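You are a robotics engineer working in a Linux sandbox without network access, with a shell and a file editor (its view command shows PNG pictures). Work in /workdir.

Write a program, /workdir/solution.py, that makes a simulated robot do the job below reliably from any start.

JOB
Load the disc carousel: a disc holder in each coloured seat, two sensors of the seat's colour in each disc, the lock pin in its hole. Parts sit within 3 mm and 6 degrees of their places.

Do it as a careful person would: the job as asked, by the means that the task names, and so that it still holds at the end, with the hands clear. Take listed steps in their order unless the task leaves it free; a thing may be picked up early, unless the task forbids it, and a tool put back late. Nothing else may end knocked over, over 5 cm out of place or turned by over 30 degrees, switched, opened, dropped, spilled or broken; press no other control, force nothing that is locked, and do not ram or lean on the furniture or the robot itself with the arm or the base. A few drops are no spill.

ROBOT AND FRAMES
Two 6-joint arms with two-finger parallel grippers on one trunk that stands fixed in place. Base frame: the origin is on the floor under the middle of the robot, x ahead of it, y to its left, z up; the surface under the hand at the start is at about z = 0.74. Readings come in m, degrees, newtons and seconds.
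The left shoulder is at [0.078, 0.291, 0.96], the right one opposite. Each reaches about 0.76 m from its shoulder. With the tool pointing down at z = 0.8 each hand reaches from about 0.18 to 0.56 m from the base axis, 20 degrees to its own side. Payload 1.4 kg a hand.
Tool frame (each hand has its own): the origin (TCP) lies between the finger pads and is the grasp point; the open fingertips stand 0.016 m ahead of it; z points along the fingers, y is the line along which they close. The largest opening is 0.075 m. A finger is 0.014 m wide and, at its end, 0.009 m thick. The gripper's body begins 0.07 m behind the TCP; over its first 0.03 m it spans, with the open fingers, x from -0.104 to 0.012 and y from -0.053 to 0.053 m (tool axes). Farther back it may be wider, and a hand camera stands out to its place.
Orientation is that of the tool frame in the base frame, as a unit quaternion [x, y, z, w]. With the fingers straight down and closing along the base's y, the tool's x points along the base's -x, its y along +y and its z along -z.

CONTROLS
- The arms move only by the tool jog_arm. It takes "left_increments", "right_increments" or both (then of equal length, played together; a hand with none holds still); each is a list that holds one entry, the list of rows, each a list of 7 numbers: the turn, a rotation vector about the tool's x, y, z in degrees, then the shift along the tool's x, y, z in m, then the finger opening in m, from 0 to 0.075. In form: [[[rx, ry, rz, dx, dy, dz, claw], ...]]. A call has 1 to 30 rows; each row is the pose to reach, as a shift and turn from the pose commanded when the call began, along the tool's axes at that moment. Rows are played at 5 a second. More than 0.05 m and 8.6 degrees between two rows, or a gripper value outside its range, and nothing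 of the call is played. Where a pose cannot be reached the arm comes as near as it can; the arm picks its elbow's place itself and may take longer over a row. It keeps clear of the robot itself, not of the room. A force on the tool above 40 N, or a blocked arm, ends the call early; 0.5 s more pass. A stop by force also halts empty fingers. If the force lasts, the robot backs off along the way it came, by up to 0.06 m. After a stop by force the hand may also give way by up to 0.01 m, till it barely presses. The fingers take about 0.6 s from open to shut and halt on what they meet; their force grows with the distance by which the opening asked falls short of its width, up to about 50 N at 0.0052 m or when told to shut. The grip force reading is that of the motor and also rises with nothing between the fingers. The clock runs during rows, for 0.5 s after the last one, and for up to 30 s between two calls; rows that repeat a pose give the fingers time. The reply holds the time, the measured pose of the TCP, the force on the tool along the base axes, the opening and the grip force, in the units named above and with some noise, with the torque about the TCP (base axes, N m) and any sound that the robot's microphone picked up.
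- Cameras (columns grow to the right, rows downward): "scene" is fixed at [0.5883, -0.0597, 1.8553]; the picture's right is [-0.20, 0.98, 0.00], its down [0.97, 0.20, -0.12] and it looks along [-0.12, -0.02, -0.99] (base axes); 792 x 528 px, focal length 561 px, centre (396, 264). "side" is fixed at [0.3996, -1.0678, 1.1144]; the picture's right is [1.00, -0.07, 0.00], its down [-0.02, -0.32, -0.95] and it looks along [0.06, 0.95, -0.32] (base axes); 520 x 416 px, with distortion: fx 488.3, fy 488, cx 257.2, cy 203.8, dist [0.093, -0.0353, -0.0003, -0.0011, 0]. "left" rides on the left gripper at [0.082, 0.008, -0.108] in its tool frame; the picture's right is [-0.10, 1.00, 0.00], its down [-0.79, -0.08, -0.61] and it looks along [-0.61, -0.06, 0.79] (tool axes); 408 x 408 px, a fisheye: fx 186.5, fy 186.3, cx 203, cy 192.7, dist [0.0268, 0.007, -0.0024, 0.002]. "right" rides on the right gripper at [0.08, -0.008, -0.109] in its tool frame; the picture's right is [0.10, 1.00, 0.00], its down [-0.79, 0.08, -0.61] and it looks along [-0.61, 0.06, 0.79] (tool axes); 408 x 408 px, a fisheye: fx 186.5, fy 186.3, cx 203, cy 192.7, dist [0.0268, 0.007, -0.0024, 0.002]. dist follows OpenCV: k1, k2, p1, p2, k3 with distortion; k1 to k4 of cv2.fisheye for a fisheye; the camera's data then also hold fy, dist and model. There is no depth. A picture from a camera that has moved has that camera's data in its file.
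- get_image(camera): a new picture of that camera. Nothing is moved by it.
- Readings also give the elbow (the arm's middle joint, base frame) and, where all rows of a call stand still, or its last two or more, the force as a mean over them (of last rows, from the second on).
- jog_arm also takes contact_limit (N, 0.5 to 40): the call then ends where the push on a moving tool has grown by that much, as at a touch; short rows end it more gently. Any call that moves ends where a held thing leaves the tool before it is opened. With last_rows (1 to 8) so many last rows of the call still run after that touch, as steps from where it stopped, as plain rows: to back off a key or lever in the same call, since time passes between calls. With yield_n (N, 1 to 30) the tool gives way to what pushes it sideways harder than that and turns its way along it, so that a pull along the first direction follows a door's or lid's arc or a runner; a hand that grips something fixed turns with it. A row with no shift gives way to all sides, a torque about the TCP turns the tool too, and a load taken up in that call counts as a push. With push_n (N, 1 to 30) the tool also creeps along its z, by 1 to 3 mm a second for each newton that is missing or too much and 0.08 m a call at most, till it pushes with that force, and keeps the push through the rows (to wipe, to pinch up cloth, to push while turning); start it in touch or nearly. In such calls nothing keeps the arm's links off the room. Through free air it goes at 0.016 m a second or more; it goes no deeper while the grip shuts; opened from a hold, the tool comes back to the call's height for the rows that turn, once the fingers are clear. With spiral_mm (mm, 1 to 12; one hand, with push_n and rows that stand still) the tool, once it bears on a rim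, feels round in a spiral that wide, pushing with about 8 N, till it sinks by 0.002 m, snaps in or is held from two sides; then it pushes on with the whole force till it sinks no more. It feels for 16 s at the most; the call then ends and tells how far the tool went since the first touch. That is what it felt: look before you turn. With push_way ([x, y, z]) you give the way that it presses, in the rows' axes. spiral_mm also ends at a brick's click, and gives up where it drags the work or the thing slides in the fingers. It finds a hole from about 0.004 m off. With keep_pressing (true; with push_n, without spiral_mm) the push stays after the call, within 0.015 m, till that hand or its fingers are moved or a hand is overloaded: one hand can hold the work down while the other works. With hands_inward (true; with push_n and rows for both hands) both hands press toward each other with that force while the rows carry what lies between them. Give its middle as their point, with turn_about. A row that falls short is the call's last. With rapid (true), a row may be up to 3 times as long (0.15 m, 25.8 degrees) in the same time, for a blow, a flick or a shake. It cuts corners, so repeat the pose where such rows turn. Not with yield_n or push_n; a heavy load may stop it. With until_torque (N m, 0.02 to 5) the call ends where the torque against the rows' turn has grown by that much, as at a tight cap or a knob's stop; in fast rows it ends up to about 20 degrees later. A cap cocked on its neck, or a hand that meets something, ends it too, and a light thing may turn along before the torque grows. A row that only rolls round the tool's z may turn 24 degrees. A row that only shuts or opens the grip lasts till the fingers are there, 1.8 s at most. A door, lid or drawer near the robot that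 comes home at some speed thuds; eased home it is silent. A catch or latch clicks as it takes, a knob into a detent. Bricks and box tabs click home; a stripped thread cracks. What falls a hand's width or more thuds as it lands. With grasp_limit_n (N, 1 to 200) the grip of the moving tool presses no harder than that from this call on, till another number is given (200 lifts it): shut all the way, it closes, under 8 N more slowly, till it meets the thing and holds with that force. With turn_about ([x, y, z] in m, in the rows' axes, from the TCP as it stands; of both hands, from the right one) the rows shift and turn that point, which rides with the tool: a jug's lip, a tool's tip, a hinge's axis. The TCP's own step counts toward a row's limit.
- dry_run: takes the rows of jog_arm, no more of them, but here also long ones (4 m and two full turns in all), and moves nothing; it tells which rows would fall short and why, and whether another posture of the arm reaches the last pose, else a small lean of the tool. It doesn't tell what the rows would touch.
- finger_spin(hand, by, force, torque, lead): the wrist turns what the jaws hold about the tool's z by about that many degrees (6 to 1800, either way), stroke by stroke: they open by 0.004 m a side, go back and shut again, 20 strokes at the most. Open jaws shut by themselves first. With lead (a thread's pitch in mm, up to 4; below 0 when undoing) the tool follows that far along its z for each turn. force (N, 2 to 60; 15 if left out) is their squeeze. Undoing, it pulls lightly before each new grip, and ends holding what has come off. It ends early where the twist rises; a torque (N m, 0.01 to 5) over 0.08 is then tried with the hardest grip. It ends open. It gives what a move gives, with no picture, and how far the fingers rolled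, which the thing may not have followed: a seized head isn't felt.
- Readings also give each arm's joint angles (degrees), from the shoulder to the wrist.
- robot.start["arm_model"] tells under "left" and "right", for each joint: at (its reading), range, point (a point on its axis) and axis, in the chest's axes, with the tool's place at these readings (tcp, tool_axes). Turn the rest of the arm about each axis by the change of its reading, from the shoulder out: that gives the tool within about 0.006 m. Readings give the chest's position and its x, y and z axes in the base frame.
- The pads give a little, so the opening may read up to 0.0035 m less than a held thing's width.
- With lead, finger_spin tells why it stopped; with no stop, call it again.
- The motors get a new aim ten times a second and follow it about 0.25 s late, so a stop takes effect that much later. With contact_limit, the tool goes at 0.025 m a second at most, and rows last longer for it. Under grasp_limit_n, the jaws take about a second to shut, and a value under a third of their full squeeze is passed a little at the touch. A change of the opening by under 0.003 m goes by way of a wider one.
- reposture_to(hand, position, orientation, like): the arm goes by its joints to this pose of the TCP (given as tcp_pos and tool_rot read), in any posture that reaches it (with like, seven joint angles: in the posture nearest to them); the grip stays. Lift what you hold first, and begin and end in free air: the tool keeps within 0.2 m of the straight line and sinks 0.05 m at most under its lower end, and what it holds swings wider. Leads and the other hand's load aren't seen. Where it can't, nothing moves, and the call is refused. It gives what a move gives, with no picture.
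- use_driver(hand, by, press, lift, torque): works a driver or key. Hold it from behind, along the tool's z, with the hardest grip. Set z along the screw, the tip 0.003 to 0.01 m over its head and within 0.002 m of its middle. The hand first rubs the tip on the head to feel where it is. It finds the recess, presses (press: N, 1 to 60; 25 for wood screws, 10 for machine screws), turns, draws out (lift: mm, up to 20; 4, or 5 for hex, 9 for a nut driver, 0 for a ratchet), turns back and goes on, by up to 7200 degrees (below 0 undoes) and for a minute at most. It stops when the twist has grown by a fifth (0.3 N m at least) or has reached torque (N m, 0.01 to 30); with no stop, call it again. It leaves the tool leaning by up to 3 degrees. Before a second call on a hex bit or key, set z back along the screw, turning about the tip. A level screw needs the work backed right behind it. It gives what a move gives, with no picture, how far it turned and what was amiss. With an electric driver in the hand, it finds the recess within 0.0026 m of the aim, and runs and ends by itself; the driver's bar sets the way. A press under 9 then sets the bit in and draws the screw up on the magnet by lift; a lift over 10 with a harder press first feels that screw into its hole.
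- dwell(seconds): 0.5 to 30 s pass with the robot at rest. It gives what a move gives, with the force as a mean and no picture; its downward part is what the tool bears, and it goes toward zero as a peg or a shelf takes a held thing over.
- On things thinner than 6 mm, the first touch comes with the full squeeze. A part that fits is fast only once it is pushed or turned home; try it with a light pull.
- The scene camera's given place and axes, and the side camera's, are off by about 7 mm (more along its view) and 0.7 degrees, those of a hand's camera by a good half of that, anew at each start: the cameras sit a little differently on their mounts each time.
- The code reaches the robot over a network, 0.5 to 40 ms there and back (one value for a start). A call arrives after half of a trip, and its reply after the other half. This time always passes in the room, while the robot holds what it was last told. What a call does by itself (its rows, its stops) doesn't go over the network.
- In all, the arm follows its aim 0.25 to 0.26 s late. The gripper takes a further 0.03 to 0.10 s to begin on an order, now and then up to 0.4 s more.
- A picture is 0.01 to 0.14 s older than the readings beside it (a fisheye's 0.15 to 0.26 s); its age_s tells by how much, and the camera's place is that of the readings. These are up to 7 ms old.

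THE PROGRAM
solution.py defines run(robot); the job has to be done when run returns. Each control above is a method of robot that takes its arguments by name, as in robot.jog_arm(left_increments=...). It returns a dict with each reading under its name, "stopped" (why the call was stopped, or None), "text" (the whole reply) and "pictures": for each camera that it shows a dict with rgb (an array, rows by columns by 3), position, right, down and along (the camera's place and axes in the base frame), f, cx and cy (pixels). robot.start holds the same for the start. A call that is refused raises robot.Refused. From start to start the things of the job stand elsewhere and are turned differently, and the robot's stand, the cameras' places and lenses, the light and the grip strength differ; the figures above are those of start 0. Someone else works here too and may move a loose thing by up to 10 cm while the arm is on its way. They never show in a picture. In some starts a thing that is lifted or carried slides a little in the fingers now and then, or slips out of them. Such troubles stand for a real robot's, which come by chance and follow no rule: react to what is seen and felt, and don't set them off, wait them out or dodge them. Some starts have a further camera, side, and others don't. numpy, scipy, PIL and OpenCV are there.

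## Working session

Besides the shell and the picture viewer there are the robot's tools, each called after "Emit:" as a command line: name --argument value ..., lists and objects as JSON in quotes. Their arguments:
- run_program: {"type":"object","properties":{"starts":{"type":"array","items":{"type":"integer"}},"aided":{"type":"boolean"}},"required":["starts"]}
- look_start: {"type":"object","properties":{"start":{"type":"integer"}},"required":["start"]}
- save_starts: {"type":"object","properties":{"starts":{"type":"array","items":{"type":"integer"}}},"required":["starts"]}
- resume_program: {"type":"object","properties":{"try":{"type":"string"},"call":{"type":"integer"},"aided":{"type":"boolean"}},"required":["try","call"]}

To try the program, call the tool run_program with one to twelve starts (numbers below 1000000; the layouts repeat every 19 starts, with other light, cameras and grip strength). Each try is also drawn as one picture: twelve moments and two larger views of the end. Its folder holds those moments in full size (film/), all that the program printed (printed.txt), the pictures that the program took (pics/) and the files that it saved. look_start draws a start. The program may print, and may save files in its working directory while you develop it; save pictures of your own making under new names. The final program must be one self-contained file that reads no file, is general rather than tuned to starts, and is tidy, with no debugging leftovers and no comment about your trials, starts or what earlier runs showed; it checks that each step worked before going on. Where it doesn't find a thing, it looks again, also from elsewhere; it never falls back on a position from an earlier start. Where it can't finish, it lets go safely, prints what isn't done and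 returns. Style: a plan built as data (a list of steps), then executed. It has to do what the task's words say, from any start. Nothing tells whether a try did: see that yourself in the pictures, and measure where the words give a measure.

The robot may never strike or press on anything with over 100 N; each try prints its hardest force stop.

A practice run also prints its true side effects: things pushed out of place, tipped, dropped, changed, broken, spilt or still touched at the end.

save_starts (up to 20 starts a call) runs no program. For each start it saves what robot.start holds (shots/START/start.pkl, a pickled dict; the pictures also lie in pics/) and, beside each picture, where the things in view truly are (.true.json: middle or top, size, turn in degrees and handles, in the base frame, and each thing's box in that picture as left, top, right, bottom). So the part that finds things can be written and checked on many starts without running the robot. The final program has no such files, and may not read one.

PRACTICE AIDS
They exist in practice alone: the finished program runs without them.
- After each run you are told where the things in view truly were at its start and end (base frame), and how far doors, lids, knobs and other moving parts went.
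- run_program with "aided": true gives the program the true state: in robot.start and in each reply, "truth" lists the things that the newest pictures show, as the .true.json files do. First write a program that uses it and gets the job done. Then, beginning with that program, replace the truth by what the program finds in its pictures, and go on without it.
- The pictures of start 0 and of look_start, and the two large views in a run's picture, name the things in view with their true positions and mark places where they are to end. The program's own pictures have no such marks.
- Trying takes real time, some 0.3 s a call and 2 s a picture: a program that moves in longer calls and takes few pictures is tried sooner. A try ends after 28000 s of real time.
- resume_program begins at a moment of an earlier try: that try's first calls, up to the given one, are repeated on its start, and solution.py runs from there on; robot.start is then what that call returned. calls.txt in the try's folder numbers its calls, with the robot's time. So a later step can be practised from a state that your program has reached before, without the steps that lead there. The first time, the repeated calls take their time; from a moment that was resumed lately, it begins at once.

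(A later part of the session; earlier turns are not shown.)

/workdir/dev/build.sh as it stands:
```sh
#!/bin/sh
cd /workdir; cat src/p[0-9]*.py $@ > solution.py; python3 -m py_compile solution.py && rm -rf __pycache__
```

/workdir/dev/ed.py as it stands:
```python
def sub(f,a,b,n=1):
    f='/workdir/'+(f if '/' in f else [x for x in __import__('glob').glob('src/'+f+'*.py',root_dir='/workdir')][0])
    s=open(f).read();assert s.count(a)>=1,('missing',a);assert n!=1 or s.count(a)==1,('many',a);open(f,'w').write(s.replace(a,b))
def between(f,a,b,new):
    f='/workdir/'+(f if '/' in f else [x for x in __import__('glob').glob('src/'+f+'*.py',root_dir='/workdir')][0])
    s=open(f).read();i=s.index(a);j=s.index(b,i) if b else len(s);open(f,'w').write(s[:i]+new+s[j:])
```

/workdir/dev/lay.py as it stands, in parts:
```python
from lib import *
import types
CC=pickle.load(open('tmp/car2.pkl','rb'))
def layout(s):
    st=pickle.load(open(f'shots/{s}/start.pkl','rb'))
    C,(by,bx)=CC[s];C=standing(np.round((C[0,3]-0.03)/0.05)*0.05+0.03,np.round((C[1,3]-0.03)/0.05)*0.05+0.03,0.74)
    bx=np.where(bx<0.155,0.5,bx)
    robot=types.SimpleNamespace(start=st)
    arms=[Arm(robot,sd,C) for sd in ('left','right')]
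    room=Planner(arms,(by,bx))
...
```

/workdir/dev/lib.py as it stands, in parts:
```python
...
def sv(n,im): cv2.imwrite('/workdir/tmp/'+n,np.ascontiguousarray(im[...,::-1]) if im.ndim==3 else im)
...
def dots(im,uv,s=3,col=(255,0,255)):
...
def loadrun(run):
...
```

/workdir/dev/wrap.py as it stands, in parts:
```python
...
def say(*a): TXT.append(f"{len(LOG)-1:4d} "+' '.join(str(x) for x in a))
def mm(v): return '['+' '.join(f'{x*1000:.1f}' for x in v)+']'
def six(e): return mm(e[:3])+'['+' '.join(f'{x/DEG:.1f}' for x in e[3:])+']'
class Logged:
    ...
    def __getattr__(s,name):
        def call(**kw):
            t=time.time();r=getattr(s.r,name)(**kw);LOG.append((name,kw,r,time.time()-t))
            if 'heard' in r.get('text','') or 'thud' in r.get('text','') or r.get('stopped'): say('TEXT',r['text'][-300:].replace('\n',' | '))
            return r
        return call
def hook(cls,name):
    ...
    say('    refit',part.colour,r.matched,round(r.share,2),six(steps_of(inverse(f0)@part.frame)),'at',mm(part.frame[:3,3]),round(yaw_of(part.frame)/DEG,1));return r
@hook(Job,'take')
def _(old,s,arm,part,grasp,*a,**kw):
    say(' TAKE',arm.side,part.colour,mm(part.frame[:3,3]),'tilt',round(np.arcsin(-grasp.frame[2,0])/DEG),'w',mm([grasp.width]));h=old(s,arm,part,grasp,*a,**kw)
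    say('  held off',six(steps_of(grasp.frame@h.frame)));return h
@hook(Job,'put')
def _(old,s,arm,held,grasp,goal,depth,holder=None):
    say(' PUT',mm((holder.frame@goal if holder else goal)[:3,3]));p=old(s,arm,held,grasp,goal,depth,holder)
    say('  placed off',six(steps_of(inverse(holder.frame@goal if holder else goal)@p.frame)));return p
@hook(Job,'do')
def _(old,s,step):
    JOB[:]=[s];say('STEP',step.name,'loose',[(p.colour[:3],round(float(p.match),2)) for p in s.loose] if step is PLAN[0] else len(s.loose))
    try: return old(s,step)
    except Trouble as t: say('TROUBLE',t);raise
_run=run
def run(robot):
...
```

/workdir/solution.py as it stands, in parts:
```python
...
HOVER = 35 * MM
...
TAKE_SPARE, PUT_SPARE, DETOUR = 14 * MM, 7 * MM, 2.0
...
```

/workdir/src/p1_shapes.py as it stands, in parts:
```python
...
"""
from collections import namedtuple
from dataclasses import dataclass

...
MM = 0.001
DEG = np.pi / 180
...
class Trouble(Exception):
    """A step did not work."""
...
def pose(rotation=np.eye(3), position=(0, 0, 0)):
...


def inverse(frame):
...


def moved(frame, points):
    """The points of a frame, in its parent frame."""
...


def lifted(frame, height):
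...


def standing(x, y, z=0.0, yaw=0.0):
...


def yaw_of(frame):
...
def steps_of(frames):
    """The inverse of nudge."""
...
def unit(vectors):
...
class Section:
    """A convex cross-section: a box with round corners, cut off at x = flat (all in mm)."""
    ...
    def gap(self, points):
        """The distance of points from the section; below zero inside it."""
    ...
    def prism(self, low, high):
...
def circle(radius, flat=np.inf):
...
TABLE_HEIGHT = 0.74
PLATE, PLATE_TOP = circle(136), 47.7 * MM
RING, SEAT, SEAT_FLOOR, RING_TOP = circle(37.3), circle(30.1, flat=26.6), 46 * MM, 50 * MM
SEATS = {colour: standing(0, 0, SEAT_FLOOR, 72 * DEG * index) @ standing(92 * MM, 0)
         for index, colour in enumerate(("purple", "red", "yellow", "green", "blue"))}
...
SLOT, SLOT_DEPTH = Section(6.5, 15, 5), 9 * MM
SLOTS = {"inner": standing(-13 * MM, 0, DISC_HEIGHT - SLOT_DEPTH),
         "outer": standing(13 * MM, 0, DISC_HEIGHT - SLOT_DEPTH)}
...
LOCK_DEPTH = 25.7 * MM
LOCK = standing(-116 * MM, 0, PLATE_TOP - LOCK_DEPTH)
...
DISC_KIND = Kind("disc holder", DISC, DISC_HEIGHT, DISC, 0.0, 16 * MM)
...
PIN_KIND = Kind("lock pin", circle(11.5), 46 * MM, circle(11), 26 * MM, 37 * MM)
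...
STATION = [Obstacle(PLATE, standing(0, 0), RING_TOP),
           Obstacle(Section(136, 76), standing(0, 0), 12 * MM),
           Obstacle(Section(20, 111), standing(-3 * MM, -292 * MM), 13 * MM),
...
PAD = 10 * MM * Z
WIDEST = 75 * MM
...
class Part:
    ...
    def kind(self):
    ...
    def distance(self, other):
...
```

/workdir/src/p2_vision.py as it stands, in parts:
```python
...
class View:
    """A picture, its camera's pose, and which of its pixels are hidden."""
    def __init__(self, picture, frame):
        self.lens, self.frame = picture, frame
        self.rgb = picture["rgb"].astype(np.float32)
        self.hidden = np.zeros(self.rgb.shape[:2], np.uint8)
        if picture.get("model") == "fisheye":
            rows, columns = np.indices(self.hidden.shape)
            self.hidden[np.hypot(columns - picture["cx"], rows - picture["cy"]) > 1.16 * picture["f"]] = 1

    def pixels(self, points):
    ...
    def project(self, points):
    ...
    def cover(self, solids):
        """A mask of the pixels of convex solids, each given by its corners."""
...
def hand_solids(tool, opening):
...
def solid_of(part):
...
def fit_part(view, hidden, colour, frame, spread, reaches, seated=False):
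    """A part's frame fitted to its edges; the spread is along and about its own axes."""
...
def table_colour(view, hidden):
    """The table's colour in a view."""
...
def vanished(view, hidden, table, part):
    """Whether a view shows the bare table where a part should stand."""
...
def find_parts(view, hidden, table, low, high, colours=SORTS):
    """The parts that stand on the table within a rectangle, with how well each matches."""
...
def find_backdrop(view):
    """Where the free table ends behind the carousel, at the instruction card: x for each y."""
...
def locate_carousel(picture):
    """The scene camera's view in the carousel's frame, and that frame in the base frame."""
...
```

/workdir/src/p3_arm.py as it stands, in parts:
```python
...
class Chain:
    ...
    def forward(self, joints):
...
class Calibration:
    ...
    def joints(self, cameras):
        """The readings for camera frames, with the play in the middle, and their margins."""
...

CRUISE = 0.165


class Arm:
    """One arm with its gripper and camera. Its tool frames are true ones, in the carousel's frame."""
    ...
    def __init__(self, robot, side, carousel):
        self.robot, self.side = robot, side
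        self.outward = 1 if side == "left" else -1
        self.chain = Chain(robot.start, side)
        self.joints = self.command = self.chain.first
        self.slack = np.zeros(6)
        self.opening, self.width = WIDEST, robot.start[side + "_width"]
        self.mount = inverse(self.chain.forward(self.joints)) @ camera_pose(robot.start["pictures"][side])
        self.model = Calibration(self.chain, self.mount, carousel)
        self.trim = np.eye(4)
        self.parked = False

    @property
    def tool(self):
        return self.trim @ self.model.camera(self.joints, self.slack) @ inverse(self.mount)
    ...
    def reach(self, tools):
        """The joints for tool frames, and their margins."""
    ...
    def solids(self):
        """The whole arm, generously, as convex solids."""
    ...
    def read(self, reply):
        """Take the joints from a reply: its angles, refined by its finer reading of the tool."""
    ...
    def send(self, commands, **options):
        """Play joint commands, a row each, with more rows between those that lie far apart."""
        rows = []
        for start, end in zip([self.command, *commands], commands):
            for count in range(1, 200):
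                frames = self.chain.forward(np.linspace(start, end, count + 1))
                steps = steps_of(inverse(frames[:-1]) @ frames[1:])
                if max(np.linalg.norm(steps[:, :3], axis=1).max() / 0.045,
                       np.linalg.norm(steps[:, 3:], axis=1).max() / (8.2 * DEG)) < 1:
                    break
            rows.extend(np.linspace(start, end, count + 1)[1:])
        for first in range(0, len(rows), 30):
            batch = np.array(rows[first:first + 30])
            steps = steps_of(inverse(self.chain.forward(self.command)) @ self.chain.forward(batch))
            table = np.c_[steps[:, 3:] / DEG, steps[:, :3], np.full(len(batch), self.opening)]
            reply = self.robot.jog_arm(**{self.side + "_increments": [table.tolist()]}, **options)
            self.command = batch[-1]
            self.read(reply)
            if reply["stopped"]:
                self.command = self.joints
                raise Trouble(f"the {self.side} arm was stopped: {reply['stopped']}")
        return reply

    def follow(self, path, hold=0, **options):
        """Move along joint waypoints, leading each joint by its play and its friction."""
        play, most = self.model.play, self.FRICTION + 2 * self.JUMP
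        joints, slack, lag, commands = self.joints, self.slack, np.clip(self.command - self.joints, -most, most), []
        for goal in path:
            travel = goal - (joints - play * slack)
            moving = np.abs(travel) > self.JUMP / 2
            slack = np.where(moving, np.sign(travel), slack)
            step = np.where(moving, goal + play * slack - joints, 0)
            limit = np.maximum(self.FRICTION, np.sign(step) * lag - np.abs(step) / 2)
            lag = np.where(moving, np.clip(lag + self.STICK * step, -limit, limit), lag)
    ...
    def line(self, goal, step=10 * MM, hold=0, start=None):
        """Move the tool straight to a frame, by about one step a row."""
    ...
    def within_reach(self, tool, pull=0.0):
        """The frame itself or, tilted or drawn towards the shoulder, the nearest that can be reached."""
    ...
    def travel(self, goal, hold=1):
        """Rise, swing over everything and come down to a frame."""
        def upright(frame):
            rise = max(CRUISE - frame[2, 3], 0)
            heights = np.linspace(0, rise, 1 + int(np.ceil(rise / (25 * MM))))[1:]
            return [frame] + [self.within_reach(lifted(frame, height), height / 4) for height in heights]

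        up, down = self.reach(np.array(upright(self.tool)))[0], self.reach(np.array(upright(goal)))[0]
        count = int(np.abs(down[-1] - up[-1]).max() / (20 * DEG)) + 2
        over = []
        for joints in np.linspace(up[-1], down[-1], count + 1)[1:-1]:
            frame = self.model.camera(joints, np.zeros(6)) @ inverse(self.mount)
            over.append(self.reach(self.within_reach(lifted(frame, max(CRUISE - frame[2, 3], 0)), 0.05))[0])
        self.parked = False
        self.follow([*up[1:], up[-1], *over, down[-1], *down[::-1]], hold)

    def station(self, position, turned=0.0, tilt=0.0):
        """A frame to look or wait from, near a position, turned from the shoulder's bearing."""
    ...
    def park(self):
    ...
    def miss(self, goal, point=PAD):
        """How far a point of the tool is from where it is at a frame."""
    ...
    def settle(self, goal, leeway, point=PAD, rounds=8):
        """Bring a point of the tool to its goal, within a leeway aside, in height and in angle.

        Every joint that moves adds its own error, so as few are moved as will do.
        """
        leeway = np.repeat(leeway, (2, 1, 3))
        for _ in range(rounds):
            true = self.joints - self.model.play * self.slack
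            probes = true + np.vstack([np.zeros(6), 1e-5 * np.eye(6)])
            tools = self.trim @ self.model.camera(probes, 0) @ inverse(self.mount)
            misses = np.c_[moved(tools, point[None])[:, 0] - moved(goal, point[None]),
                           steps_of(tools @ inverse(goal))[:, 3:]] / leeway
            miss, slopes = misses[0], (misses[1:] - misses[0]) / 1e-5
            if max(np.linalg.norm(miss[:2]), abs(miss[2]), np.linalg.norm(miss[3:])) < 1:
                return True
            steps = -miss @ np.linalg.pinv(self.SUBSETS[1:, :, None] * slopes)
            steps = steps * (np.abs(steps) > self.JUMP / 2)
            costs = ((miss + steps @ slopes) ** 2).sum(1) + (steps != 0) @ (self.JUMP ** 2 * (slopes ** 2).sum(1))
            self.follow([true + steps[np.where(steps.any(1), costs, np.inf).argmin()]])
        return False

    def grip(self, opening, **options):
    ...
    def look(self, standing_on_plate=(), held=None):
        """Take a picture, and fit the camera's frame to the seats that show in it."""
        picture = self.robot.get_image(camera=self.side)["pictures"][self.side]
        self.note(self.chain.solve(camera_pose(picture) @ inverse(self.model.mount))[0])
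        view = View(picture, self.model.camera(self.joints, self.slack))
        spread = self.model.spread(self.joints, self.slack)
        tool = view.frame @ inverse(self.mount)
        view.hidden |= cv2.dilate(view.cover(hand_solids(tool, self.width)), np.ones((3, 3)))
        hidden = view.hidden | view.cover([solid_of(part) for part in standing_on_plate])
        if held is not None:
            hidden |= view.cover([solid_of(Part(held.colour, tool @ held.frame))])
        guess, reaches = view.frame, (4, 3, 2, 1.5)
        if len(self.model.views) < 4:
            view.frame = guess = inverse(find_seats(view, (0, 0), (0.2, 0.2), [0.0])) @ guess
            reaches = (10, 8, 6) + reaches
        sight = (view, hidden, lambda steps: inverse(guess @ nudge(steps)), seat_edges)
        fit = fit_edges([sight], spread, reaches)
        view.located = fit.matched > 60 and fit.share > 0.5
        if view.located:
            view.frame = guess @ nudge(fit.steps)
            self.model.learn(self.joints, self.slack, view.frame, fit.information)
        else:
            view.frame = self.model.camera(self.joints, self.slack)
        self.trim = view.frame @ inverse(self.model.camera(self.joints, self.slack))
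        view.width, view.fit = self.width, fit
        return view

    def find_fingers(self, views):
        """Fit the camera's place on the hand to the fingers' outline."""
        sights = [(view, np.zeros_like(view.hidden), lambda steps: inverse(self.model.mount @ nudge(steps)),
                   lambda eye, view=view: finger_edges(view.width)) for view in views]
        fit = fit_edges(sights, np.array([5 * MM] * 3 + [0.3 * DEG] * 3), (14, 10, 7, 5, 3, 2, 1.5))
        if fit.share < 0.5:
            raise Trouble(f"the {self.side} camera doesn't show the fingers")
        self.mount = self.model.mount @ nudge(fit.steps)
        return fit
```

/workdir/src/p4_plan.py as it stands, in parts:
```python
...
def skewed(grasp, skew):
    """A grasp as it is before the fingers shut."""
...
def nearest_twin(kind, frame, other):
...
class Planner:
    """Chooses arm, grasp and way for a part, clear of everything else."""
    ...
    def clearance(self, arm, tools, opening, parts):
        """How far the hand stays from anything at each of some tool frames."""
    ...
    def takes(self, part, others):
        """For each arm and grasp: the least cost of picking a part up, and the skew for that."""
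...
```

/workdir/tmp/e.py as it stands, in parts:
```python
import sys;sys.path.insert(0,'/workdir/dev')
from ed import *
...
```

```bash
cd /workdir; ls runs runs/011_start2; cut -c1-170 runs/011_start2/log.txt | sed -n 12,110p
```

```text
runs:
002_start0
003_start0
004_start0
005_start0
005_start12
005_start16
006_start0
006_start16
007_start0
007_start16
008_start0
009_start0
010_start0
011_start1
011_start2

runs/011_start2:
calls.txt
film
film.png
log.pkl
log.txt
pics
printed.txt
solution.py
  28   look r True 400 1.01 tip moved [1.8 -1.0 0.6] q [-16, 15, 95, 66, 91, -1]
  29 STEP disc holder in the purple seat loose [('ora', 0.92), ('pur', 0.93), ('red', 0.89), ('blu', 0.92), ('blu', 0.88), ('pur', 0.75), ('gre', 0.86), ('red', 0.92), ('
  29  TAKE left black [4.1 423.0 0.0] tilt 20 w [58.0]
  31   look l False 0 0.0 tip moved [-0.0 0.1 -0.4] q [-14, 31, 104, 37, 108, 66]
  31     refit black 113 0.93 [-0.0 0.0 0.0][0.0 0.0 0.0] at [3.3 425.3 0.0] 113.5
  32   line z [39.4] miss [0.1 -0.7 -0.1] F [0.5, -0.7, 1.5]
  33   look l False 0 0.0 tip moved [-0.0 -0.0 -0.3] q [-14, 35, 106, 31, 108, 67]
  33     refit black 59 0.5 [-3.3 1.1 0.0][0.0 0.0 3.9] at [3.6 421.9 0.0] 117.5
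  34   settle True 1 [-0.3 2.7 -0.4] -> [-1.1 0.1 -2.2] [-0.3 -0.6  0. ]
  35   line z [24.4] miss [0.7 0.2 0.3] F [-1.4, -0.3, 1.3]
  35   settle True 0 [0.7 0.2 0.3] -> [0.7 0.2 0.3] [-0.  -0.5 -0. ]
  36   grip [0.0 56.6] 52.8
  37   look l False 0 0.0 tip moved [0.2 -0.3 -0.2] q [-13, 38, 106, 30, 108, 72]
  37     refit black 68 0.83 [1.5 -1.1 0.0][0.0 0.0 -5.1] at [3.9 423.7 0.0] 112.3
  38   line z [58.3] miss [-2.6 0.3 -2.6] F [0.8, -0.4, -3.0]
  38   held off [1.5 -0.8 1.1][0.1 0.1 -5.0]
  38  PUT [92.0 0.0 46.6]
  40   look l True 177 0.76 tip moved [0.4 -1.5 2.3] q [35, 69, 30, 61, 91, 8]
  40     refit black 64 0.78 [0.1 -0.2 -0.1][-0.0 0.1 0.9] at [89.0 -3.2 69.1] 0.6
  41   line z [78.9] miss [-1.9 -0.4 -2.8] F [7.9, -7.1, 0.6]
  42   look l True 137 0.67 tip moved [-1.7 0.8 -2.7] q [35, 68, 37, 56, 91, 7]
  42     refit black 59 0.72 [0.1 0.2 -0.1][0.1 -0.0 0.3] at [88.3 0.6 49.9] 0.1
  50   settle False 8 [-3.7 0.6 -4.6] -> [-2.4 2.2 -3.7] [ 0.1  0.5 -0. ]
  51   line z [67.1] miss [-2.2 1.3 6.5] F [1.4, 0.0, 4.7]
  52   look l True 134 0.68 tip moved [0.9 1.1 -0.4] q [35, 67, 39, 54, 91, 7]
  52     refit black 56 0.69 [0.1 0.0 -0.1][0.1 0.0 0.2] at [90.7 2.5 49.5] 0.1
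  53   line z [79.1] miss [-2.6 2.8 -5.9] F [-9.8, 7.7, -0.7]
  54   look l True 120 0.61 tip moved [1.3 -0.3 -0.0] q [35, 67, 39, 55, 91, 7]
  54     refit black 57 0.7 [0.1 -0.0 -0.1][0.1 -0.0 -0.0] at [90.7 2.6 49.5] 0.1
  62   settle False 8 [-1.3 2.6 -5.0] -> [-2.4 2.4 -3.8] [ 0.6  0.7 -0.1]
  63   line z [67.3] miss [-1.0 1.1 5.9] F [6.8, -3.2, 1.4]
  64   look l True 128 0.64 tip moved [-1.2 0.5 0.0] q [35, 66, 40, 53, 91, 7]
  64     refit black 55 0.68 [0.0 0.0 -0.0][0.1 -0.0 0.0] at [89.8 1.6 49.6] -0.0
  65   line z [79.2] miss [-5.1 2.4 -4.7] F [-7.3, 4.4, -1.3]
  66   look l True 129 0.63 tip moved [0.9 -0.0 -1.2] q [35, 66, 40, 54, 91, 7]
  66     refit black 57 0.7 [-0.1 -0.1 -0.0][0.1 -0.0 -0.2] at [87.5 2.4 49.6] -0.2
  74   settle False 8 [-4.5 2.4 -4.9] -> [-3.3 2.4 -4.0] [0.3 0.8 0. ]
  75   line z [67.3] miss [-1.3 1.1 4.6] F [9.2, -4.8, 5.3]
  76   look l True 133 0.67 tip moved [-0.7 0.2 1.2] q [35, 66, 40, 53, 91, 7]
  76     refit black 56 0.68 [0.0 0.0 -0.0][0.0 -0.0 0.2] at [90.0 1.4 49.4] 0.5
  77   line z [79.3] miss [-4.6 2.8 -3.4] F [-9.0, 4.5, -0.8]
  78   look l True 137 0.65 tip moved [0.0 -0.1 -0.8] q [35, 66, 40, 55, 91, 7]
  78     refit black 56 0.68 [0.0 -0.0 -0.0][0.0 -0.0 -0.0] at [87.4 2.8 51.2] 0.0
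  86   settle False 8 [-4.6 2.8 -3.3] -> [0.5 -0.2 -0.9] [-0.3  0.3  0.3]
  87   line z [67.4] miss [1.9 0.3 2.9] F [10.9, -6.6, 1.6]
  88   look l True 114 0.59 tip moved [-0.5 0.2 -0.0] q [35, 67, 40, 52, 91, 6]
  88     refit black 56 0.68 [0.1 -0.2 -0.0][0.1 -0.0 0.3] at [93.5 0.2 46.5] 0.2
  90   grip [65.0 65.3] 0.0
  91   line z [105.3] miss [-1.9 1.7 -4.0] F [-10.6, 6.3, -1.8]
  92   look l True 183 0.67 tip moved [0.6 -0.1 0.6] q [34, 67, 33, 60, 91, 6]
  92     refit black 71 0.78 [-4.3 2.4 0.0][0.0 0.0 -2.2] at [89.3 2.5 46.6] -2.0
  92   placed off [-2.7 2.5 0.0][0.0 0.0 -2.0]
  92 STEP disc holder in the red seat loose 15
  92  TAKE left black [44.0 199.0 0.0] tilt 0 w [58.0]
  94   look l True 113 0.81 tip moved [0.5 1.8 0.5] q [13, 52, 68, 60, 88, 24]
  94     refit black 115 0.93 [0.0 -0.0 0.0][0.0 0.0 0.0] at [45.1 198.9 0.0] 11.6
  95   line z [40.0] miss [-0.8 0.1 0.4] F [-0.1, 0.3, 1.9]
  96   look l True 63 0.54 tip moved [-0.8 -1.7 0.6] q [14, 55, 71, 54, 88, 24]
  96     refit black 73 0.59 [-0.9 0.4 0.0][0.0 0.0 0.0] at [44.1 199.1 0.0] 11.7
  97   settle True 1 [-0.6 -1.8 1.1] -> [-0.4 -0.7 0.2] [-0.4 -0.4 -0.4]
  98   line z [25.0] miss [2.2 0.1 0.3] F [-2.5, 0.0, 0.9]
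 100   settle True 2 [2.2 0.1 0.3] -> [0.9 0.4 -0.4] [-0.  -0.2  0.1]
 101   grip [0.0 56.9] 53.2
 102   look l False 60 0.59 tip moved [0.6 0.1 -0.6] q [14, 57, 71, 52, 89, 23]
 102     refit black 90 0.86 [1.5 0.4 0.0][0.0 0.0 -0.3] at [45.5 199.8 0.0] 11.4
 103   line z [59.0] miss [-2.7 1.3 -4.6] F [-0.6, -0.5, -2.2]
 103   held off [0.2 0.1 1.0][-0.0 0.2 -0.1]
 103  PUT [28.4 87.5 46.6]
 105   look l True 191 1.01 tip moved [-0.5 -0.4 0.5] q [25, 47, 73, 60, 88, 95]
 105     refit black 81 0.78 [0.2 0.1 -0.1][0.0 -0.1 0.1] at [28.0 87.1 68.8] 72.3
 106   line z [79.6] miss [-0.4 0.8 -1.8] F [-1.3, 1.0, 0.9]
 107   look l True 171 0.98 tip moved [0.9 -0.3 0.3] q [25, 48, 74, 57, 88, 95]
 107     refit black 83 0.8 [0.1 -0.0 -0.1][0.0 -0.1 -0.1] at [29.0 88.0 53.9] 71.6
 109   settle True 2 [0.6 0.5 -0.6] -> [0.3 -0.2 -1.6] [0.4 0.  0.2]
 110   line z [67.9] miss [0.1 0.3 2.9] F [-2.1, 1.0, 2.3]
 111   look l True 151 0.97 tip moved [0.7 -0.4 -0.9] q [24, 48, 76, 55, 88, 95]
 111     refit black 78 0.74 [-0.3 -0.3 -0.0][-0.0 0.0 0.5] at [29.4 87.0 45.6] 72.6
 113   grip [65.0 64.8] 0.1
 114   line z [104.4] miss [-2.7 1.1 -3.7] F [-1.2, -0.2, -2.7]
 115   look l True 206 0.82 tip moved [-0.3 0.3 -0.7] q [24, 46, 73, 61, 87, 95]
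 115     refit black 80 0.79 [-0.7 1.1 0.0][0.0 0.0 0.2] at [28.1 86.6 46.6] 72.8
 115   placed off [-0.9 0.0 0.0][0.0 0.0 0.8]
 115 STEP disc holder in the yellow seat loose 14
 115  TAKE left black [-74.8 245.6 0.0] tilt 0 w [54.0]
 117   look l True 197 0.89 tip moved [1.1 1.6 1.2] q [11, 27, 111, 42, 89, 15]
 117     refit black 118 0.94 [-0.0 -0.0 0.0][0.0 0.0 0.0] at [-76.4 245.6 0.0] -84.5
 118   line z [40.0] miss [-0.1 0.0 0.2] F [-1.9, 0.5, 2.5]
 119   look l True 113 0.77 tip moved [-0.1 -1.1 -0.0] q [11, 31, 114, 35, 88, 15]
 119     refit black 107 0.83 [0.6 0.6 0.0][0.0 0.0 0.1] at [-75.8 245.1 0.0] -84.4
 119   settle True 0 [-0.8 -0.6 0.2] -> [-0.8 -0.6 0.2] [ 0.   0.2 -0.3]
 120   line z [25.0] miss [-0.0 -0.3 0.8] F [-0.4, -0.4, 2.0]
 120   settle True 0 [-0.0 -0.3 0.8] -> [-0.0 -0.3 0.8] [-0.4 -0.   0.2]
 121   grip [0.0 53.5] 53.1
 122   look l True 85 0.78 tip moved [-1.0 -0.2 -0.7] q [11, 34, 115, 31, 88, 15]
 122     refit black 59 0.73 [0.1 -0.3 0.0][0.0 0.0 -0.0] at [-76.1 245.0 0.0] -84.4
 123   line z [59.2] miss [-3.1 0.4 -1.1] F [-0.8, 0.2, -3.7]
 123   held off [-0.3 1.3 0.8][0.3 0.2 -0.2]
 123  PUT [-74.4 54.1 46.6]
 125   look l True 211 0.97 tip moved [0.3 2.3 -0.4] q [48, 35, 92, 52, 89, -79]
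```

```bash
cd /workdir; export OMP_NUM_THREADS=1 OPENBLAS_NUM_THREADS=1; grep -h -i "reach" runs/011_start1/log.txt | head -3; python3 - <<'E'
import sys;sys.path.insert(0,'dev')
from lay import *
LOG,NOTES,V=loadrun('011_1')
n=0
for i,l in enumerate(LOG[1:],1):
    t=l[2].get('text','')
    if 'reach' in t and n<2: print(i,t[:700]);print(list(l[2].keys()));n+=1
for s in range(19):
    C,(by,bx)=CC[s];print(s,C[:2,3].round(2),bx[::25].round(2),bx.min().round(3))
E
```

```text
125 time_s: 171.4
left_tcp_pos: [0.2241, 0.1347, 0.8122]
left_tool_rot: [-0.568, 0.823, 0.01, 0.013]
left_contact_force: [-1.3, 1.8, 1.0]
left_torque: [0.05, 0.0, 0.03]
left_width: 0.0719
left_gripper_force: 0.0
left_joint angles: [35.9, 3.1, 0.0, 143.0, 34.6, 91.7, 105.2]
left_elbow: [0.0897, 0.2817, 1.2241]
left hand out of reach, approached as far as the arm can: row 1 (row 1: the arm would meet the robot's body; short by 0.006 m and 1.0 degrees)
right_tcp_pos: [0.1606, -0.5592, 0.9669]
right_tool_rot: [0.514, 0.857, -0.024, -0.038]
right_contact_force: [-1.2, 0.6, -0.8]
right_torque: [-0.03, -0.02, -0.02]
right_width: 0.0751
right_gripper_force: 0.2
right_joint angles: [-65.4, 12.7, 0.0, 94.
['stopped', 'text', 'time_s', 'left_tcp_pos', 'left_tool_rot', 'left_contact_force', 'left_torque', 'left_width', 'left_gripper_force', 'left_joint angles', 'left_elbow', 'left hand out of reach, approached as far as the arm can', 'right_tcp_pos', 'right_tool_rot', 'right_contact_force', 'right_torque', 'right_width', 'right_gripper_force', 'right_joint angles', 'right_elbow', "left joints allow a turn about the tool's z of", 'chest position', 'chest axes', 'truth', 'pictures']
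127 time_s: 172.2
left_tcp_pos: [0.2238, 0.1345, 0.8122]
left_tool_rot: [-0.568, 0.823, 0.01, 0.013]
left_contact_force: [0.3, 0.2, 1.1]
left_torque: [0.03, 0.01, 0.01]
left_width: 0.0719
left_gripper_force: 0.1
left_joint angles: [36.0, 3.0, 0.0, 143.0, 34.6, 91.8, 105.2]
left_elbow: [0.0897, 0.2817, 1.2241]
left hand out of reach, approached as far as the arm can: row 1 (row 1: the arm would meet the robot's body; short by 0.004 m and 0.0 degrees)
right_tcp_pos: [0.1606, -0.5592, 0.9669]
right_tool_rot: [0.514, 0.857, -0.024, -0.038]
right_contact_force: [-0.6, 0.7, -0.7]
right_torque: [-0.03, -0.06, -0.03]
right_width: 0.0751
right_gripper_force: 0.1
right_joint angles: [-65.4, 12.7, 0.0, 94.
['stopped', 'text', 'time_s', 'left_tcp_pos', 'left_tool_rot', 'left_contact_force', 'left_torque', 'left_width', 'left_gripper_force', 'left_joint angles', 'left_elbow', 'left hand out of reach, approached as far as the arm can', 'right_tcp_pos', 'right_tool_rot', 'right_contact_force', 'right_torque', 'right_width', 'right_gripper_force', 'right_joint angles', 'right_elbow', "left joints allow a turn about the tool's z of", 'chest position', 'chest axes', 'truth', 'pictures']
0 [ 0.48 -0.12] [0.5  0.5  0.5  0.36 0.28 0.27 0.27 0.26 0.25 0.25 0.24 0.24 0.24 0.35] 0.242
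1 [ 0.38 -0.02] [0.5  0.5  0.34 0.28 0.28 0.27 0.27 0.26 0.25 0.25 0.25 0.25 0.5  0.5 ] 0.248
2 [ 0.43 -0.02] [0.5  0.5  0.32 0.26 0.26 0.26 0.26 0.26 0.27 0.27 0.27 0.16 0.14 0.14] 0.142
3 [ 0.38 -0.07] [0.45 0.28 0.27 0.25 0.24 0.23 0.22 0.2  0.2  0.2  0.32 0.5  0.14 0.14] 0.142
4 [ 0.38 -0.17] [0.5  0.5  0.22 0.22 0.22 0.22 0.22 0.22 0.22 0.22 0.22 0.27 0.39 0.5 ] 0.224
5 [ 0.43 -0.12] [0.5  0.23 0.23 0.23 0.23 0.23 0.23 0.23 0.23 0.23 0.25 0.33 0.41 0.5 ] 0.226
6 [ 0.38 -0.07] [0.5  0.5  0.5  0.38 0.21 0.2  0.2  0.2  0.2  0.2  0.2  0.2  0.2  0.31] 0.142
7 [ 0.38 -0.17] [0.5  0.5  0.5  0.5  0.29 0.28 0.27 0.27 0.26 0.25 0.24 0.24 0.25 0.34] 0.242
8 [ 0.38 -0.07] [0.5  0.5  0.5  0.37 0.21 0.21 0.21 0.21 0.21 0.22 0.22 0.22 0.14 0.14] 0.142
9 [ 0.48 -0.02] [0.5  0.5  0.44 0.33 0.23 0.19 0.19 0.19 0.2  0.21 0.22 0.22 0.23 0.24] 0.186
10 [ 0.38 -0.07] [0.5  0.4  0.25 0.25 0.25 0.24 0.24 0.24 0.24 0.24 0.24 0.4  0.5  0.14] 0.142
11 [0.43 0.03] [0.5  0.5  0.5  0.26 0.26 0.25 0.25 0.24 0.24 0.24 0.23 0.23 0.26 0.33] 0.232
12 [ 0.48 -0.02] [0.35 0.21 0.21 0.21 0.22 0.22 0.23 0.23 0.24 0.24 0.43 0.5  0.5  0.5 ] 0.142
13 [ 0.43 -0.07] [0.5  0.5  0.5  0.31 0.27 0.26 0.26 0.26 0.26 0.26 0.26 0.26 0.26 0.14] 0.142
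14 [ 0.43 -0.02] [0.5  0.5  0.5  0.39 0.26 0.23 0.23 0.24 0.25 0.26 0.27 0.28 0.14 0.14] 0.142
15 [ 0.38 -0.12] [0.5  0.5  0.5  0.29 0.29 0.28 0.28 0.27 0.26 0.26 0.26 0.26 0.33 0.14] 0.142
16 [ 0.33 -0.12] [0.5  0.5  0.5  0.21 0.21 0.21 0.22 0.22 0.22 0.22 0.22 0.22 0.28 0.4 ] 0.214
17 [ 0.38 -0.12] [0.5  0.5  0.5  0.5  0.27 0.27 0.26 0.26 0.26 0.25 0.25 0.25 0.25 0.31] 0.25
18 [ 0.38 -0.12] [0.31 0.23 0.23 0.23 0.24 0.24 0.25 0.25 0.25 0.26 0.5  0.5  0.5  0.14] 0.142
```

```bash
cd /workdir; export OMP_NUM_THREADS=1 OPENBLAS_NUM_THREADS=1; python3 - <<'E'
import sys;sys.path.insert(0,'dev')
from lay import *
ims=[]
for run in ('011_2','011_1'):
    LOG,NOTES,V=loadrun(run)
    view,C=locate_carousel(LOG[0][2]['pictures']['scene'])
    for l in LOG[1:]:
        if 'scene' in l[2].get('pictures',{}):
            pic=dict(l[2]['pictures']['scene']);pic['rgb']=cv2.imdecode(pic['rgb'],1);break
    v=View(pic,view.frame);by,bx=find_backdrop(v);im=pic['rgb'].copy()
    dots(im,v.project(np.c_[bx,by,0*by]),1);ims.append(im)
sv('a.png',np.hstack(ims))
E
```

```text
(no output)
```

View /workdir/tmp/a.png

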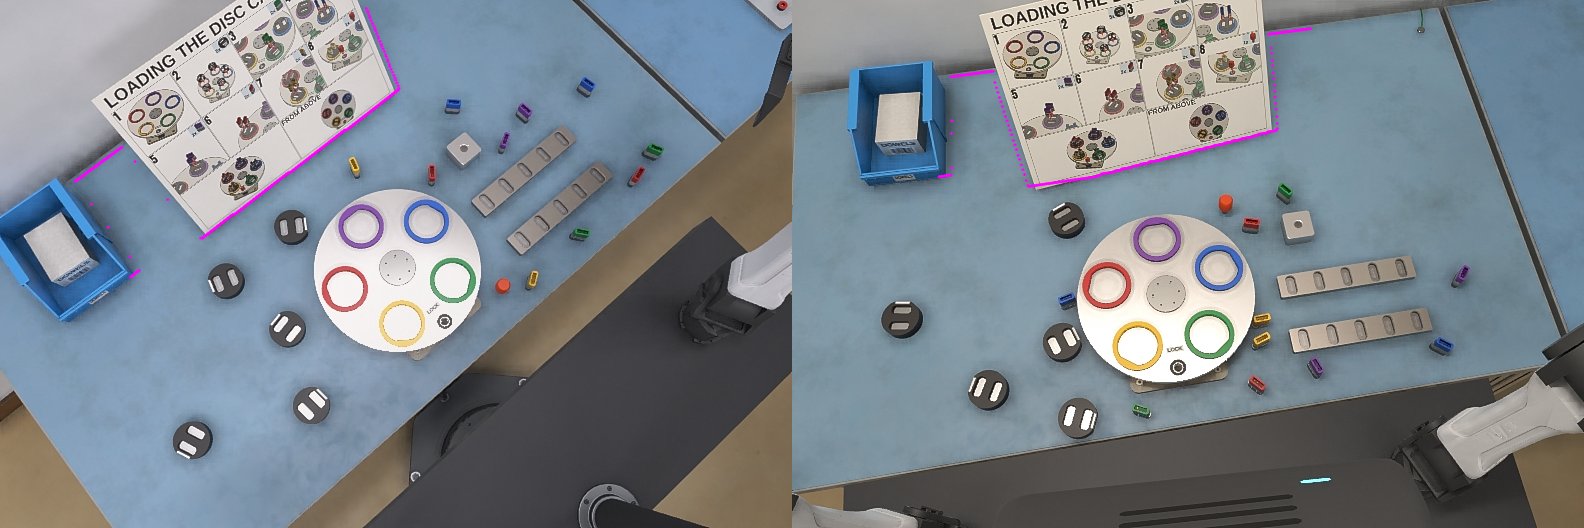

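```bash
cd /workdir; python3 - <<'E'
import sys;sys.path.insert(0,'dev')
from ed import *
sub('p1','from collections import namedtuple\n','import time\nfrom collections import namedtuple\n')
# view: separate finger mask
sub('p3','''            reply = self.robot.jog_arm(**{self.side + "_increments": [table.tolist()]}, **options)
            self.command = batch[-1]
            self.read(reply)
            if reply["stopped"]:
                self.command = self.joints
                raise Trouble(f"the {self.side} arm was stopped: {reply['stopped']}")
        return reply
''','''            reply = self.robot.jog_arm(**{self.side + "_increments": [table.tolist()]}, **options)
            self.command = batch[-1]
            self.read(reply)
            short = [str(reply[name]) for name in reply if name.startswith(self.side + " hand out of reach")]
            if reply["stopped"] or short:
                self.command, self.astray = self.joints, True
                raise Trouble(f"the {self.side} arm was stopped: {reply['stopped'] or short[0]}")
        return reply

    def recover(self):
        """After a stop the arm's aim is not known: rise, and give it an aim by its joints."""
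        self.astray = False
        self.line(self.within_reach(lifted(self.tool, max(CRUISE - self.tool[2, 3], 0.02)), 0.05), 20 * MM)
        aim = self.chain.forward(self.command)
        reply = self.robot.reposture_to(hand=self.side, position=aim[:3, 3].tolist(),
                                        orientation=Rotation.from_matrix(aim[:3, :3]).as_quat().tolist())
        self.read(reply)
''')
sub('p3','''        self.parked = False

    @property
    def tool''','''        self.parked = self.astray = False

    @property
    def tool''')
sub('p3','''        rows = []
        for start, end in zip([self.command, *commands], commands):''','''        rows, commands = [], np.array(commands)
        commands[:, 2] = np.maximum(commands[:, 2], 8 * DEG)
        for start, end in zip([self.command, *commands], commands):''')
sub('p3','''        up, down = self.reach(np.array(upright(self.tool)))[0], self.reach(np.array(upright(goal)))[0]
''','''        if self.astray:
            self.recover()
        up, down = self.reach(np.array(upright(self.tool)))[0], self.reach(np.array(upright(goal)))[0]
''')
sub('p3','''            over.append(self.reach(self.within_reach(lifted(frame, max(CRUISE - frame[2, 3], 0)), 0.05))[0])
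''','''            frame = lifted(frame, max(CRUISE - frame[2, 3], 0))
            offset = (frame[:3, 3] - self.shoulder) * (1, 1, 0)
            frame[:3, 3] -= unit(offset) * max(np.linalg.norm(offset) - SWING, 0)
            over.append(self.reach(self.within_reach(frame, 0.05))[0])
''')
sub('p3','CRUISE = 0.165\n','CRUISE, SWING = 0.165, 0.5\n')
sub('p3','''            steps = -miss @ np.linalg.pinv(self.SUBSETS[1:, :, None] * slopes)
            steps = steps * (np.abs(steps) > self.JUMP / 2)
''','''            if np.linalg.norm(miss) > 8:
                self.follow([self.reach(goal)[0]], hold=1)
                continue
            steps = -miss @ np.linalg.pinv(self.SUBSETS[1:, :, None] * slopes)
            steps /= np.maximum(np.abs(steps).max(1, keepdims=True) / (1.5 * DEG), 1)
            steps *= np.abs(steps) > self.JUMP / 2
''')
sub('p3','''            self.follow([true + steps[np.where(steps.any(1), costs, np.inf).argmin()]])
''','''            if not steps.any():
                break
            self.follow([true + steps[np.where(steps.any(1), costs, np.inf).argmin()]], hold=1)
''')
sub('p3','''        picture = self.robot.get_image(camera=self.side)["pictures"][self.side]
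''','''        time.sleep(0.4)
        picture = self.robot.get_image(camera=self.side)["pictures"][self.side]
''')
sub('p3','''        view.hidden |= cv2.dilate(view.cover(hand_solids(tool, self.width)), np.ones((3, 3)))
''','''        view.hidden = view.border | cv2.dilate(view.cover(hand_solids(tool, self.width)), np.ones((3, 3)))
''')
sub('p3','view.located = fit.matched > 60 and fit.share > 0.5','view.located = fit.matched > 25 and fit.share > 0.55')
sub('p3','[(view, np.zeros_like(view.hidden), lambda','[(view, view.border, lambda')
sub('p2','''        self.hidden = np.zeros(self.rgb.shape[:2], np.uint8)
        if picture.get("model") == "fisheye":
            rows, columns = np.indices(self.hidden.shape)
            self.hidden[np.hypot(columns - picture["cx"], rows - picture["cy"]) > 1.16 * picture["f"]] = 1
''','''        self.border = np.zeros(self.rgb.shape[:2], np.uint8)
        if picture.get("model") == "fisheye":
            rows, columns = np.indices(self.border.shape)
            self.border[np.hypot(columns - picture["cx"], rows - picture["cy"]) > 1.16 * picture["f"]] = 1
        self.hidden = self.border.copy()
''')
E
cat > src/p5_job.py <<'E'


# ---------------------------------------------------------------- the job

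# A step fits one part: at a frame on the carousel or on the part of an earlier step, so deep.
Step = namedtuple("Step", "name colour holder frame depth")
DISC_STEPS = {seat: Step(f"disc holder in the {seat} seat", "black", None, frame, RING_TOP - SEAT_FLOOR)
              for seat, frame in SEATS.items()}
PLAN = [*DISC_STEPS.values(),
        *[Step(f"{seat} sensor in the {slot} slot", seat, DISC_STEPS[seat].name, frame, SLOT_DEPTH)
          for seat in ("green", "blue", "purple", "red", "yellow") for slot, frame in SLOTS.items()],
        Step("lock pin in its hole", "orange", None, LOCK, LOCK_DEPTH)]

# Places to look from: x, y towards the arm's own side, z; turn to that side, tilt; opening.
SURVEY = [((-0.10, 0.08, 0.21), 0, 0, 75), ((-0.09, -0.04, 0.17), 65, 5, 75), ((0.0, 0.0, 0.17), 0, 30, 45),
          ((0.0, 0.10, 0.17), -70, 5, 15), ((0.10, 0.22, 0.17), -85, 15, 75), ((-0.08, 0.36, 0.21), 0, 0, 75)]
TABLE_AREA = np.array([(-0.24, -0.62), (0.30, 0.62)])

# Leeways of a pose: aside, in height, in angle.
ROUGH, CLOSE, FINE = (1.5 * MM, 2.5 * MM, 1.2 * DEG), (MM, 1.5 * MM, 1.2 * DEG), (0.6 * MM, 1.8 * MM, DEG)


def on_table(part, shift, yaw):
    """The spread of a part that stands at a known height."""
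    return shift, shift, 0, 0, 0, 0 if part.kind is PIN_KIND else yaw


def nominal(step):
    """The part of a step, at its place on the carousel."""
    holder = [nominal(other).frame for other in PLAN if other.name == step.holder]
    return Part(step.colour, holder[0] @ step.frame if holder else step.frame)


class Job:
    def __init__(self, robot):
        self.robot, self.loose, self.fitted = robot, [], {}
        view, self.carousel = locate_carousel(robot.start["pictures"]["scene"])
        self.scene_frame = view.frame
        self.arms = [Arm(robot, side, self.carousel) for side in ("left", "right")]

    @property
    def parts(self):
        return self.loose + list(self.fitted.values())

    def others(self, part):
        return [other for other in self.parts if other is not part]

    def scene_view(self):
        for arm in self.arms:
            arm.park()
        view = View(self.robot.get_image(camera="scene")["pictures"]["scene"], self.scene_frame)
        view.hidden |= view.cover([solid for arm in self.arms for solid in arm.solids()])
        return view

    def look(self, arm, held=None):
        return arm.look(self.fitted.values(), held)

    def survey(self):
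        scene = self.scene_view()
        self.planner = Planner(self.arms, find_backdrop(scene))
        self.take_stock(scene, (0, 0), 1.0)
        for arm in self.arms:
            views = []
            for (x, y, z), turned, tilt, opening in SURVEY:
                arm.opening = opening * MM
                arm.travel(arm.station(np.array([x, y * arm.outward, z]), turned * arm.outward * DEG, tilt * DEG))
                views.append(self.look(arm))
            arm.find_fingers(views)
            arm.park()
            for view in views:
                self.take_stock(view, view.frame[:2, 3], 0.25)

    def take_stock(self, view, centre, half):
        """Bring the loose parts up to date with what a view shows of a square of the table."""
        low, high = np.clip([np.subtract(centre, half), np.add(centre, half)], *TABLE_AREA)
        on_plate = [solid_of(part) for part in self.fitted.values()]
        hidden = view.hidden | view.cover(on_plate + [PLATE.prism(PLATE_BOTTOM, RING_TOP)])
        table = table_colour(view, hidden)
        self.loose = [part for part in self.loose
                      if np.abs(part.frame[:2, 3] - centre).max() > half or not vanished(view, hidden, table, part)]
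        for new in sorted(find_parts(view, hidden, table, low, high), key=lambda part: -part.match):
            old = min(self.loose, key=new.distance, default=None)
            if new.match < 0.55:
                break
            if old is None or new.distance(old) > new.kind.bulk.half.min() + old.kind.bulk.half.min():
                self.loose.append(new)
            elif old.view is not view and new.match ** 2 / new.grain > 0.8 * old.match ** 2 / old.grain:
                old.frame = nearest_twin(new.kind, new.frame, old.frame)
                old.colour, old.grain, old.match, old.view = new.colour, new.grain, new.match, view

    def refit(self, view, part, spread, others=(), seated=False, gripped=False):
        """Fit a part's frame anew to a view."""
        hidden = view.border if gripped and part.kind is not DISC_KIND else view.hidden
        hidden = hidden | view.cover([solid_of(other) for other in others if other is not part])
        part.frame, fit = fit_part(view, hidden, part.colour, part.frame, spread, (5, 3, 2, 1.5), seated)
        return fit

    def opening(self, arm, tool, width, others):
        """The opening that leaves as much room outside the fingers as inside."""
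        spares = np.array([7, 10, 13, 16]) * MM
        gaps = [self.planner.clearance(arm, tool[None], width + spare, others)[0] for spare in spares]
        return min(width + spares[np.minimum(spares / 2, gaps).argmax()], WIDEST)

    def take(self, leg):
        """Pick a part up; gives it with its frame in the tool's."""
        def tool(height=0.0):
            return lifted(part.frame @ grasp.frame, height)

        arm, part, grasp = leg.arm, leg.part, skewed(leg.grasp, leg.skew)
        planned = Part(part.colour, part.frame)
        arm.opening = self.opening(arm, tool(), grasp.width, self.others(part))
        arm.travel(arm.within_reach(tool(HOVER + 15 * MM)))
        view = self.look(arm)
        self.take_stock(view, part.frame[:2, 3], 0.14)
        if part not in self.loose or part.colour != planned.colour or part.distance(planned) > 10 * MM:
            raise Trouble("the part has been moved")
        self.refit(view, part, on_table(part, 3 * MM, 6 * DEG))
        above = part.kind.height - part.kind.grip_height + 12 * MM
        arm.line(arm.within_reach(tool(above)), hold=1)
        self.refit(self.look(arm), part, on_table(part, 2 * MM, 4 * DEG))
        arm.settle(arm.within_reach(tool(above)), ROUGH)
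        arm.line(tool(), 5 * MM, hold=1)
        arm.settle(tool(), CLOSE)
        arm.grip(0)
        if not -5 * MM < arm.width - leg.grasp.width < 2 * MM:
            arm.grip(grasp.width + SPARE)
            raise Trouble("the fingers missed the part")
        view = self.look(arm)
        if leg.skew.cost:
            part.frame = arm.tool @ inverse(leg.grasp.frame)
        self.refit(view, part, on_table(part, 2 * MM, 3 * DEG), gripped=True)
        self.loose.remove(part)
        held = Part(part.colour, inverse(arm.tool) @ part.frame)
        under = PLATE.gap(part.frame[:2, 3]) - part.kind.bulk.half.max() - 4 * MM
        if part.kind is DISC_KIND and under < 0:
            arm.line(pose(position=4 * MM * Z - under * unit(part.frame[:3, 3] * (1, 1, 0))) @ arm.tool, 4 * MM)
        arm.line(arm.within_reach(lifted(arm.tool, HOVER)))
        return held

    def sight(self, arm, held, holder):
        """Look, and fit the held part and the disc that it goes into; gives the held part in the room."""
        view = self.look(arm, held)
        part = Part(held.colour, arm.tool @ held.frame)
        yaw = 0 if part.kind is PIN_KIND else 2 * DEG
        self.refit(view, part, (MM, MM, 0.2 * MM, 0.3 * DEG, 0.3 * DEG, yaw), gripped=True)
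        held.frame = inverse(arm.tool) @ part.frame
        if holder:
            self.refit(view, holder, on_table(holder, MM, 3 * DEG), [part, *self.fitted.values()], True)
        return part

    def put(self, arm, held, grasp, goal, depth, holder=None):
        """Set a held part into a place of some depth; the goal is in the holder's frame, if any."""
        def place():
            return holder.frame @ goal if holder else goal

        def tool(height):
            return lifted(place(), height) @ inverse(held.frame)

        arm.travel(arm.within_reach(tool(depth + 22 * MM)))
        self.sight(arm, held, holder)
        for _ in range(8):
            arm.line(tool(depth + 7 * MM), 5 * MM, hold=1)
            self.sight(arm, held, holder)
            foot = held.frame[:3, 3]
            arm.settle(tool(depth + 5 * MM), FINE if depth else ROUGH, foot)
            entry = max(depth - 6 * MM, -3 * MM)
            arm.line(tool(entry), 3 * MM, hold=1)
            if entry > 0 and arm.miss(tool(entry), foot)[2] < 3.5 * MM:
                arm.line(tool(-3 * MM), 3 * MM, hold=1)
            part = self.sight(arm, held, holder)
            if part.frame[2, 3] - place()[2, 3] < 1.8 * MM:
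                break
        else:
            print("not home")
        arm.send([arm.joints])
        arm.grip(grasp.width + SPARE)
        arm.line(arm.within_reach(lifted(arm.tool, HOVER)), 7 * MM, hold=1)
        part.frame = standing(*part.frame[:2, 3], place()[2, 3], yaw_of(part.frame))
        self.refit(self.look(arm), part, on_table(part, 2 * MM, 3 * DEG), self.parts, depth > 0)
        return part

    def carry(self, leg, step=None):
        for arm in self.arms:
            if arm is not leg.arm:
                arm.park()
        try:
            held = self.take(leg)
        except Trouble:
            leg.part.failures += ((leg.arm, leg.part.frame @ leg.grasp.frame),)
            raise
        if leg.last:
            holder = self.fitted.get(step.holder)
            goal = inverse(holder.frame) @ leg.goal if holder else leg.goal
            self.fitted[step.name] = self.put(leg.arm, held, leg.grasp, goal, step.depth, holder)
        else:
            self.loose.append(self.put(leg.arm, held, leg.grasp, leg.goal, 0))

    def make_room(self):
        """Move parts away that the loaded carousel would shut in."""
        loaded = [nominal(step) for step in PLAN[:-1]]
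        for part in [part for part in self.loose if part.kind is not DISC_KIND]:
            now, then = [self.planner.takes(part, self.others(part) + more)[0].min() for more in ([], loaded)]
            if then > now + 3:
                goal = next(nominal(step).frame for step in PLAN if step.colour == part.colour)
                legs = [leg for leg in self.planner.legs(part, goal, self.parts, -99, loaded) if not leg.last]
                if legs:
                    self.carry(min(legs, key=lambda leg: leg.cost))

    def do(self, step, detour):
        if step.holder and step.holder not in self.fitted:
            raise Trouble("its disc holder is missing")
        goal = self.fitted[step.holder].frame @ step.frame if step.holder else step.frame
        if not any(part.colour == step.colour for part in self.loose):
            self.take_stock(self.scene_view(), (0, 0), 1.0)
        legs = [leg for part in self.loose if part.colour == step.colour
                for leg in self.planner.legs(part, goal, self.parts, detour)]
        if not legs:
            raise Trouble("no such part can be reached")
        self.carry(min(legs, key=lambda leg: leg.cost), step)


def run(robot):
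    job = Job(robot)
    job.survey()
    try:
        job.make_room()
    except Trouble as trouble:
        print("room", trouble)
    for step in PLAN:
        for attempt in range(4):
            try:
                job.do(step, DETOUR * (1 + attempt))
            except Trouble as trouble:
                print(step.name, trouble)
            if step.name in job.fitted:
                break
    for arm in job.arms:
        arm.park()
E
python3 - <<'E'
import sys;sys.path.insert(0,'/workdir/dev')
from ed import *
sub('p1','PLATE, PLATE_TOP = circle(136), 47.7 * MM','PLATE, PLATE_BOTTOM, PLATE_TOP = circle(136.5), 34 * MM, 47.7 * MM')
sub('p1','Section(136, 76)','Section(136, 80)')
between('dev/wrap.py',"@hook(Job,'take')","@hook(Job,'put')",'''@hook(Job,'take')
def _(old,s,leg):
    part,grasp=leg.part,leg.grasp;NOTES.append(('take',len(LOG),leg.arm.side,dict(colour=part.colour,frame=part.frame,grasp=grasp.frame,width=grasp.width,skew=leg.skew.turn,last=leg.last,carousel=s.carousel)))
    say(' TAKE',leg.arm.side,part.colour,mm(part.frame[:3,3]),'tilt',round(np.arcsin(-grasp.frame[2,0])/DEG),'w',mm([grasp.width]),'pad',mm(moved(grasp.frame,PAD[None])[0]),'skew',(steps_of(leg.skew.turn)[4:]/DEG).round(),'cost',round(leg.cost,1),'last',leg.last);h=old(s,leg)
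    say('  held off',six(steps_of(grasp.frame@h.frame)));return h
''')
between('dev/wrap.py',"@hook(Job,'do')","_run=run",'''@hook(Job,'do')
def _(old,s,step,*a):
    JOB[:]=[s];say('STEP',step.name,'loose',[(p.colour[:3],round(float(p.match),2)) for p in s.loose] if step is PLAN[0] else len(s.loose))
    try: return old(s,step,*a)
    except Trouble as t: say('TROUBLE',t);raise
''')
sub('dev/wrap.py',"""    say(' PUT',""","""    NOTES.append(('put',len(LOG),arm.side,dict(goal=holder.frame@goal if holder else goal,depth=depth,held=held.frame)));say(' PUT',""")
sub('dev/wrap.py',"if 'heard' in r.get('text','') or 'thud' in r.get('text','') or r.get('stopped'): say('TEXT',r['text'][-300:].replace('\\n',' | '))",
"""odd={k:v for k,v in r.items() if v and not k.startswith(('left_','right_','chest','left joints','right joints')) and k not in('text','time_s','truth','pictures')}
            if odd: say('TEXT',odd)""")
E
sh dev/build.sh dev/wrap.py
```

```text
(no output)
```

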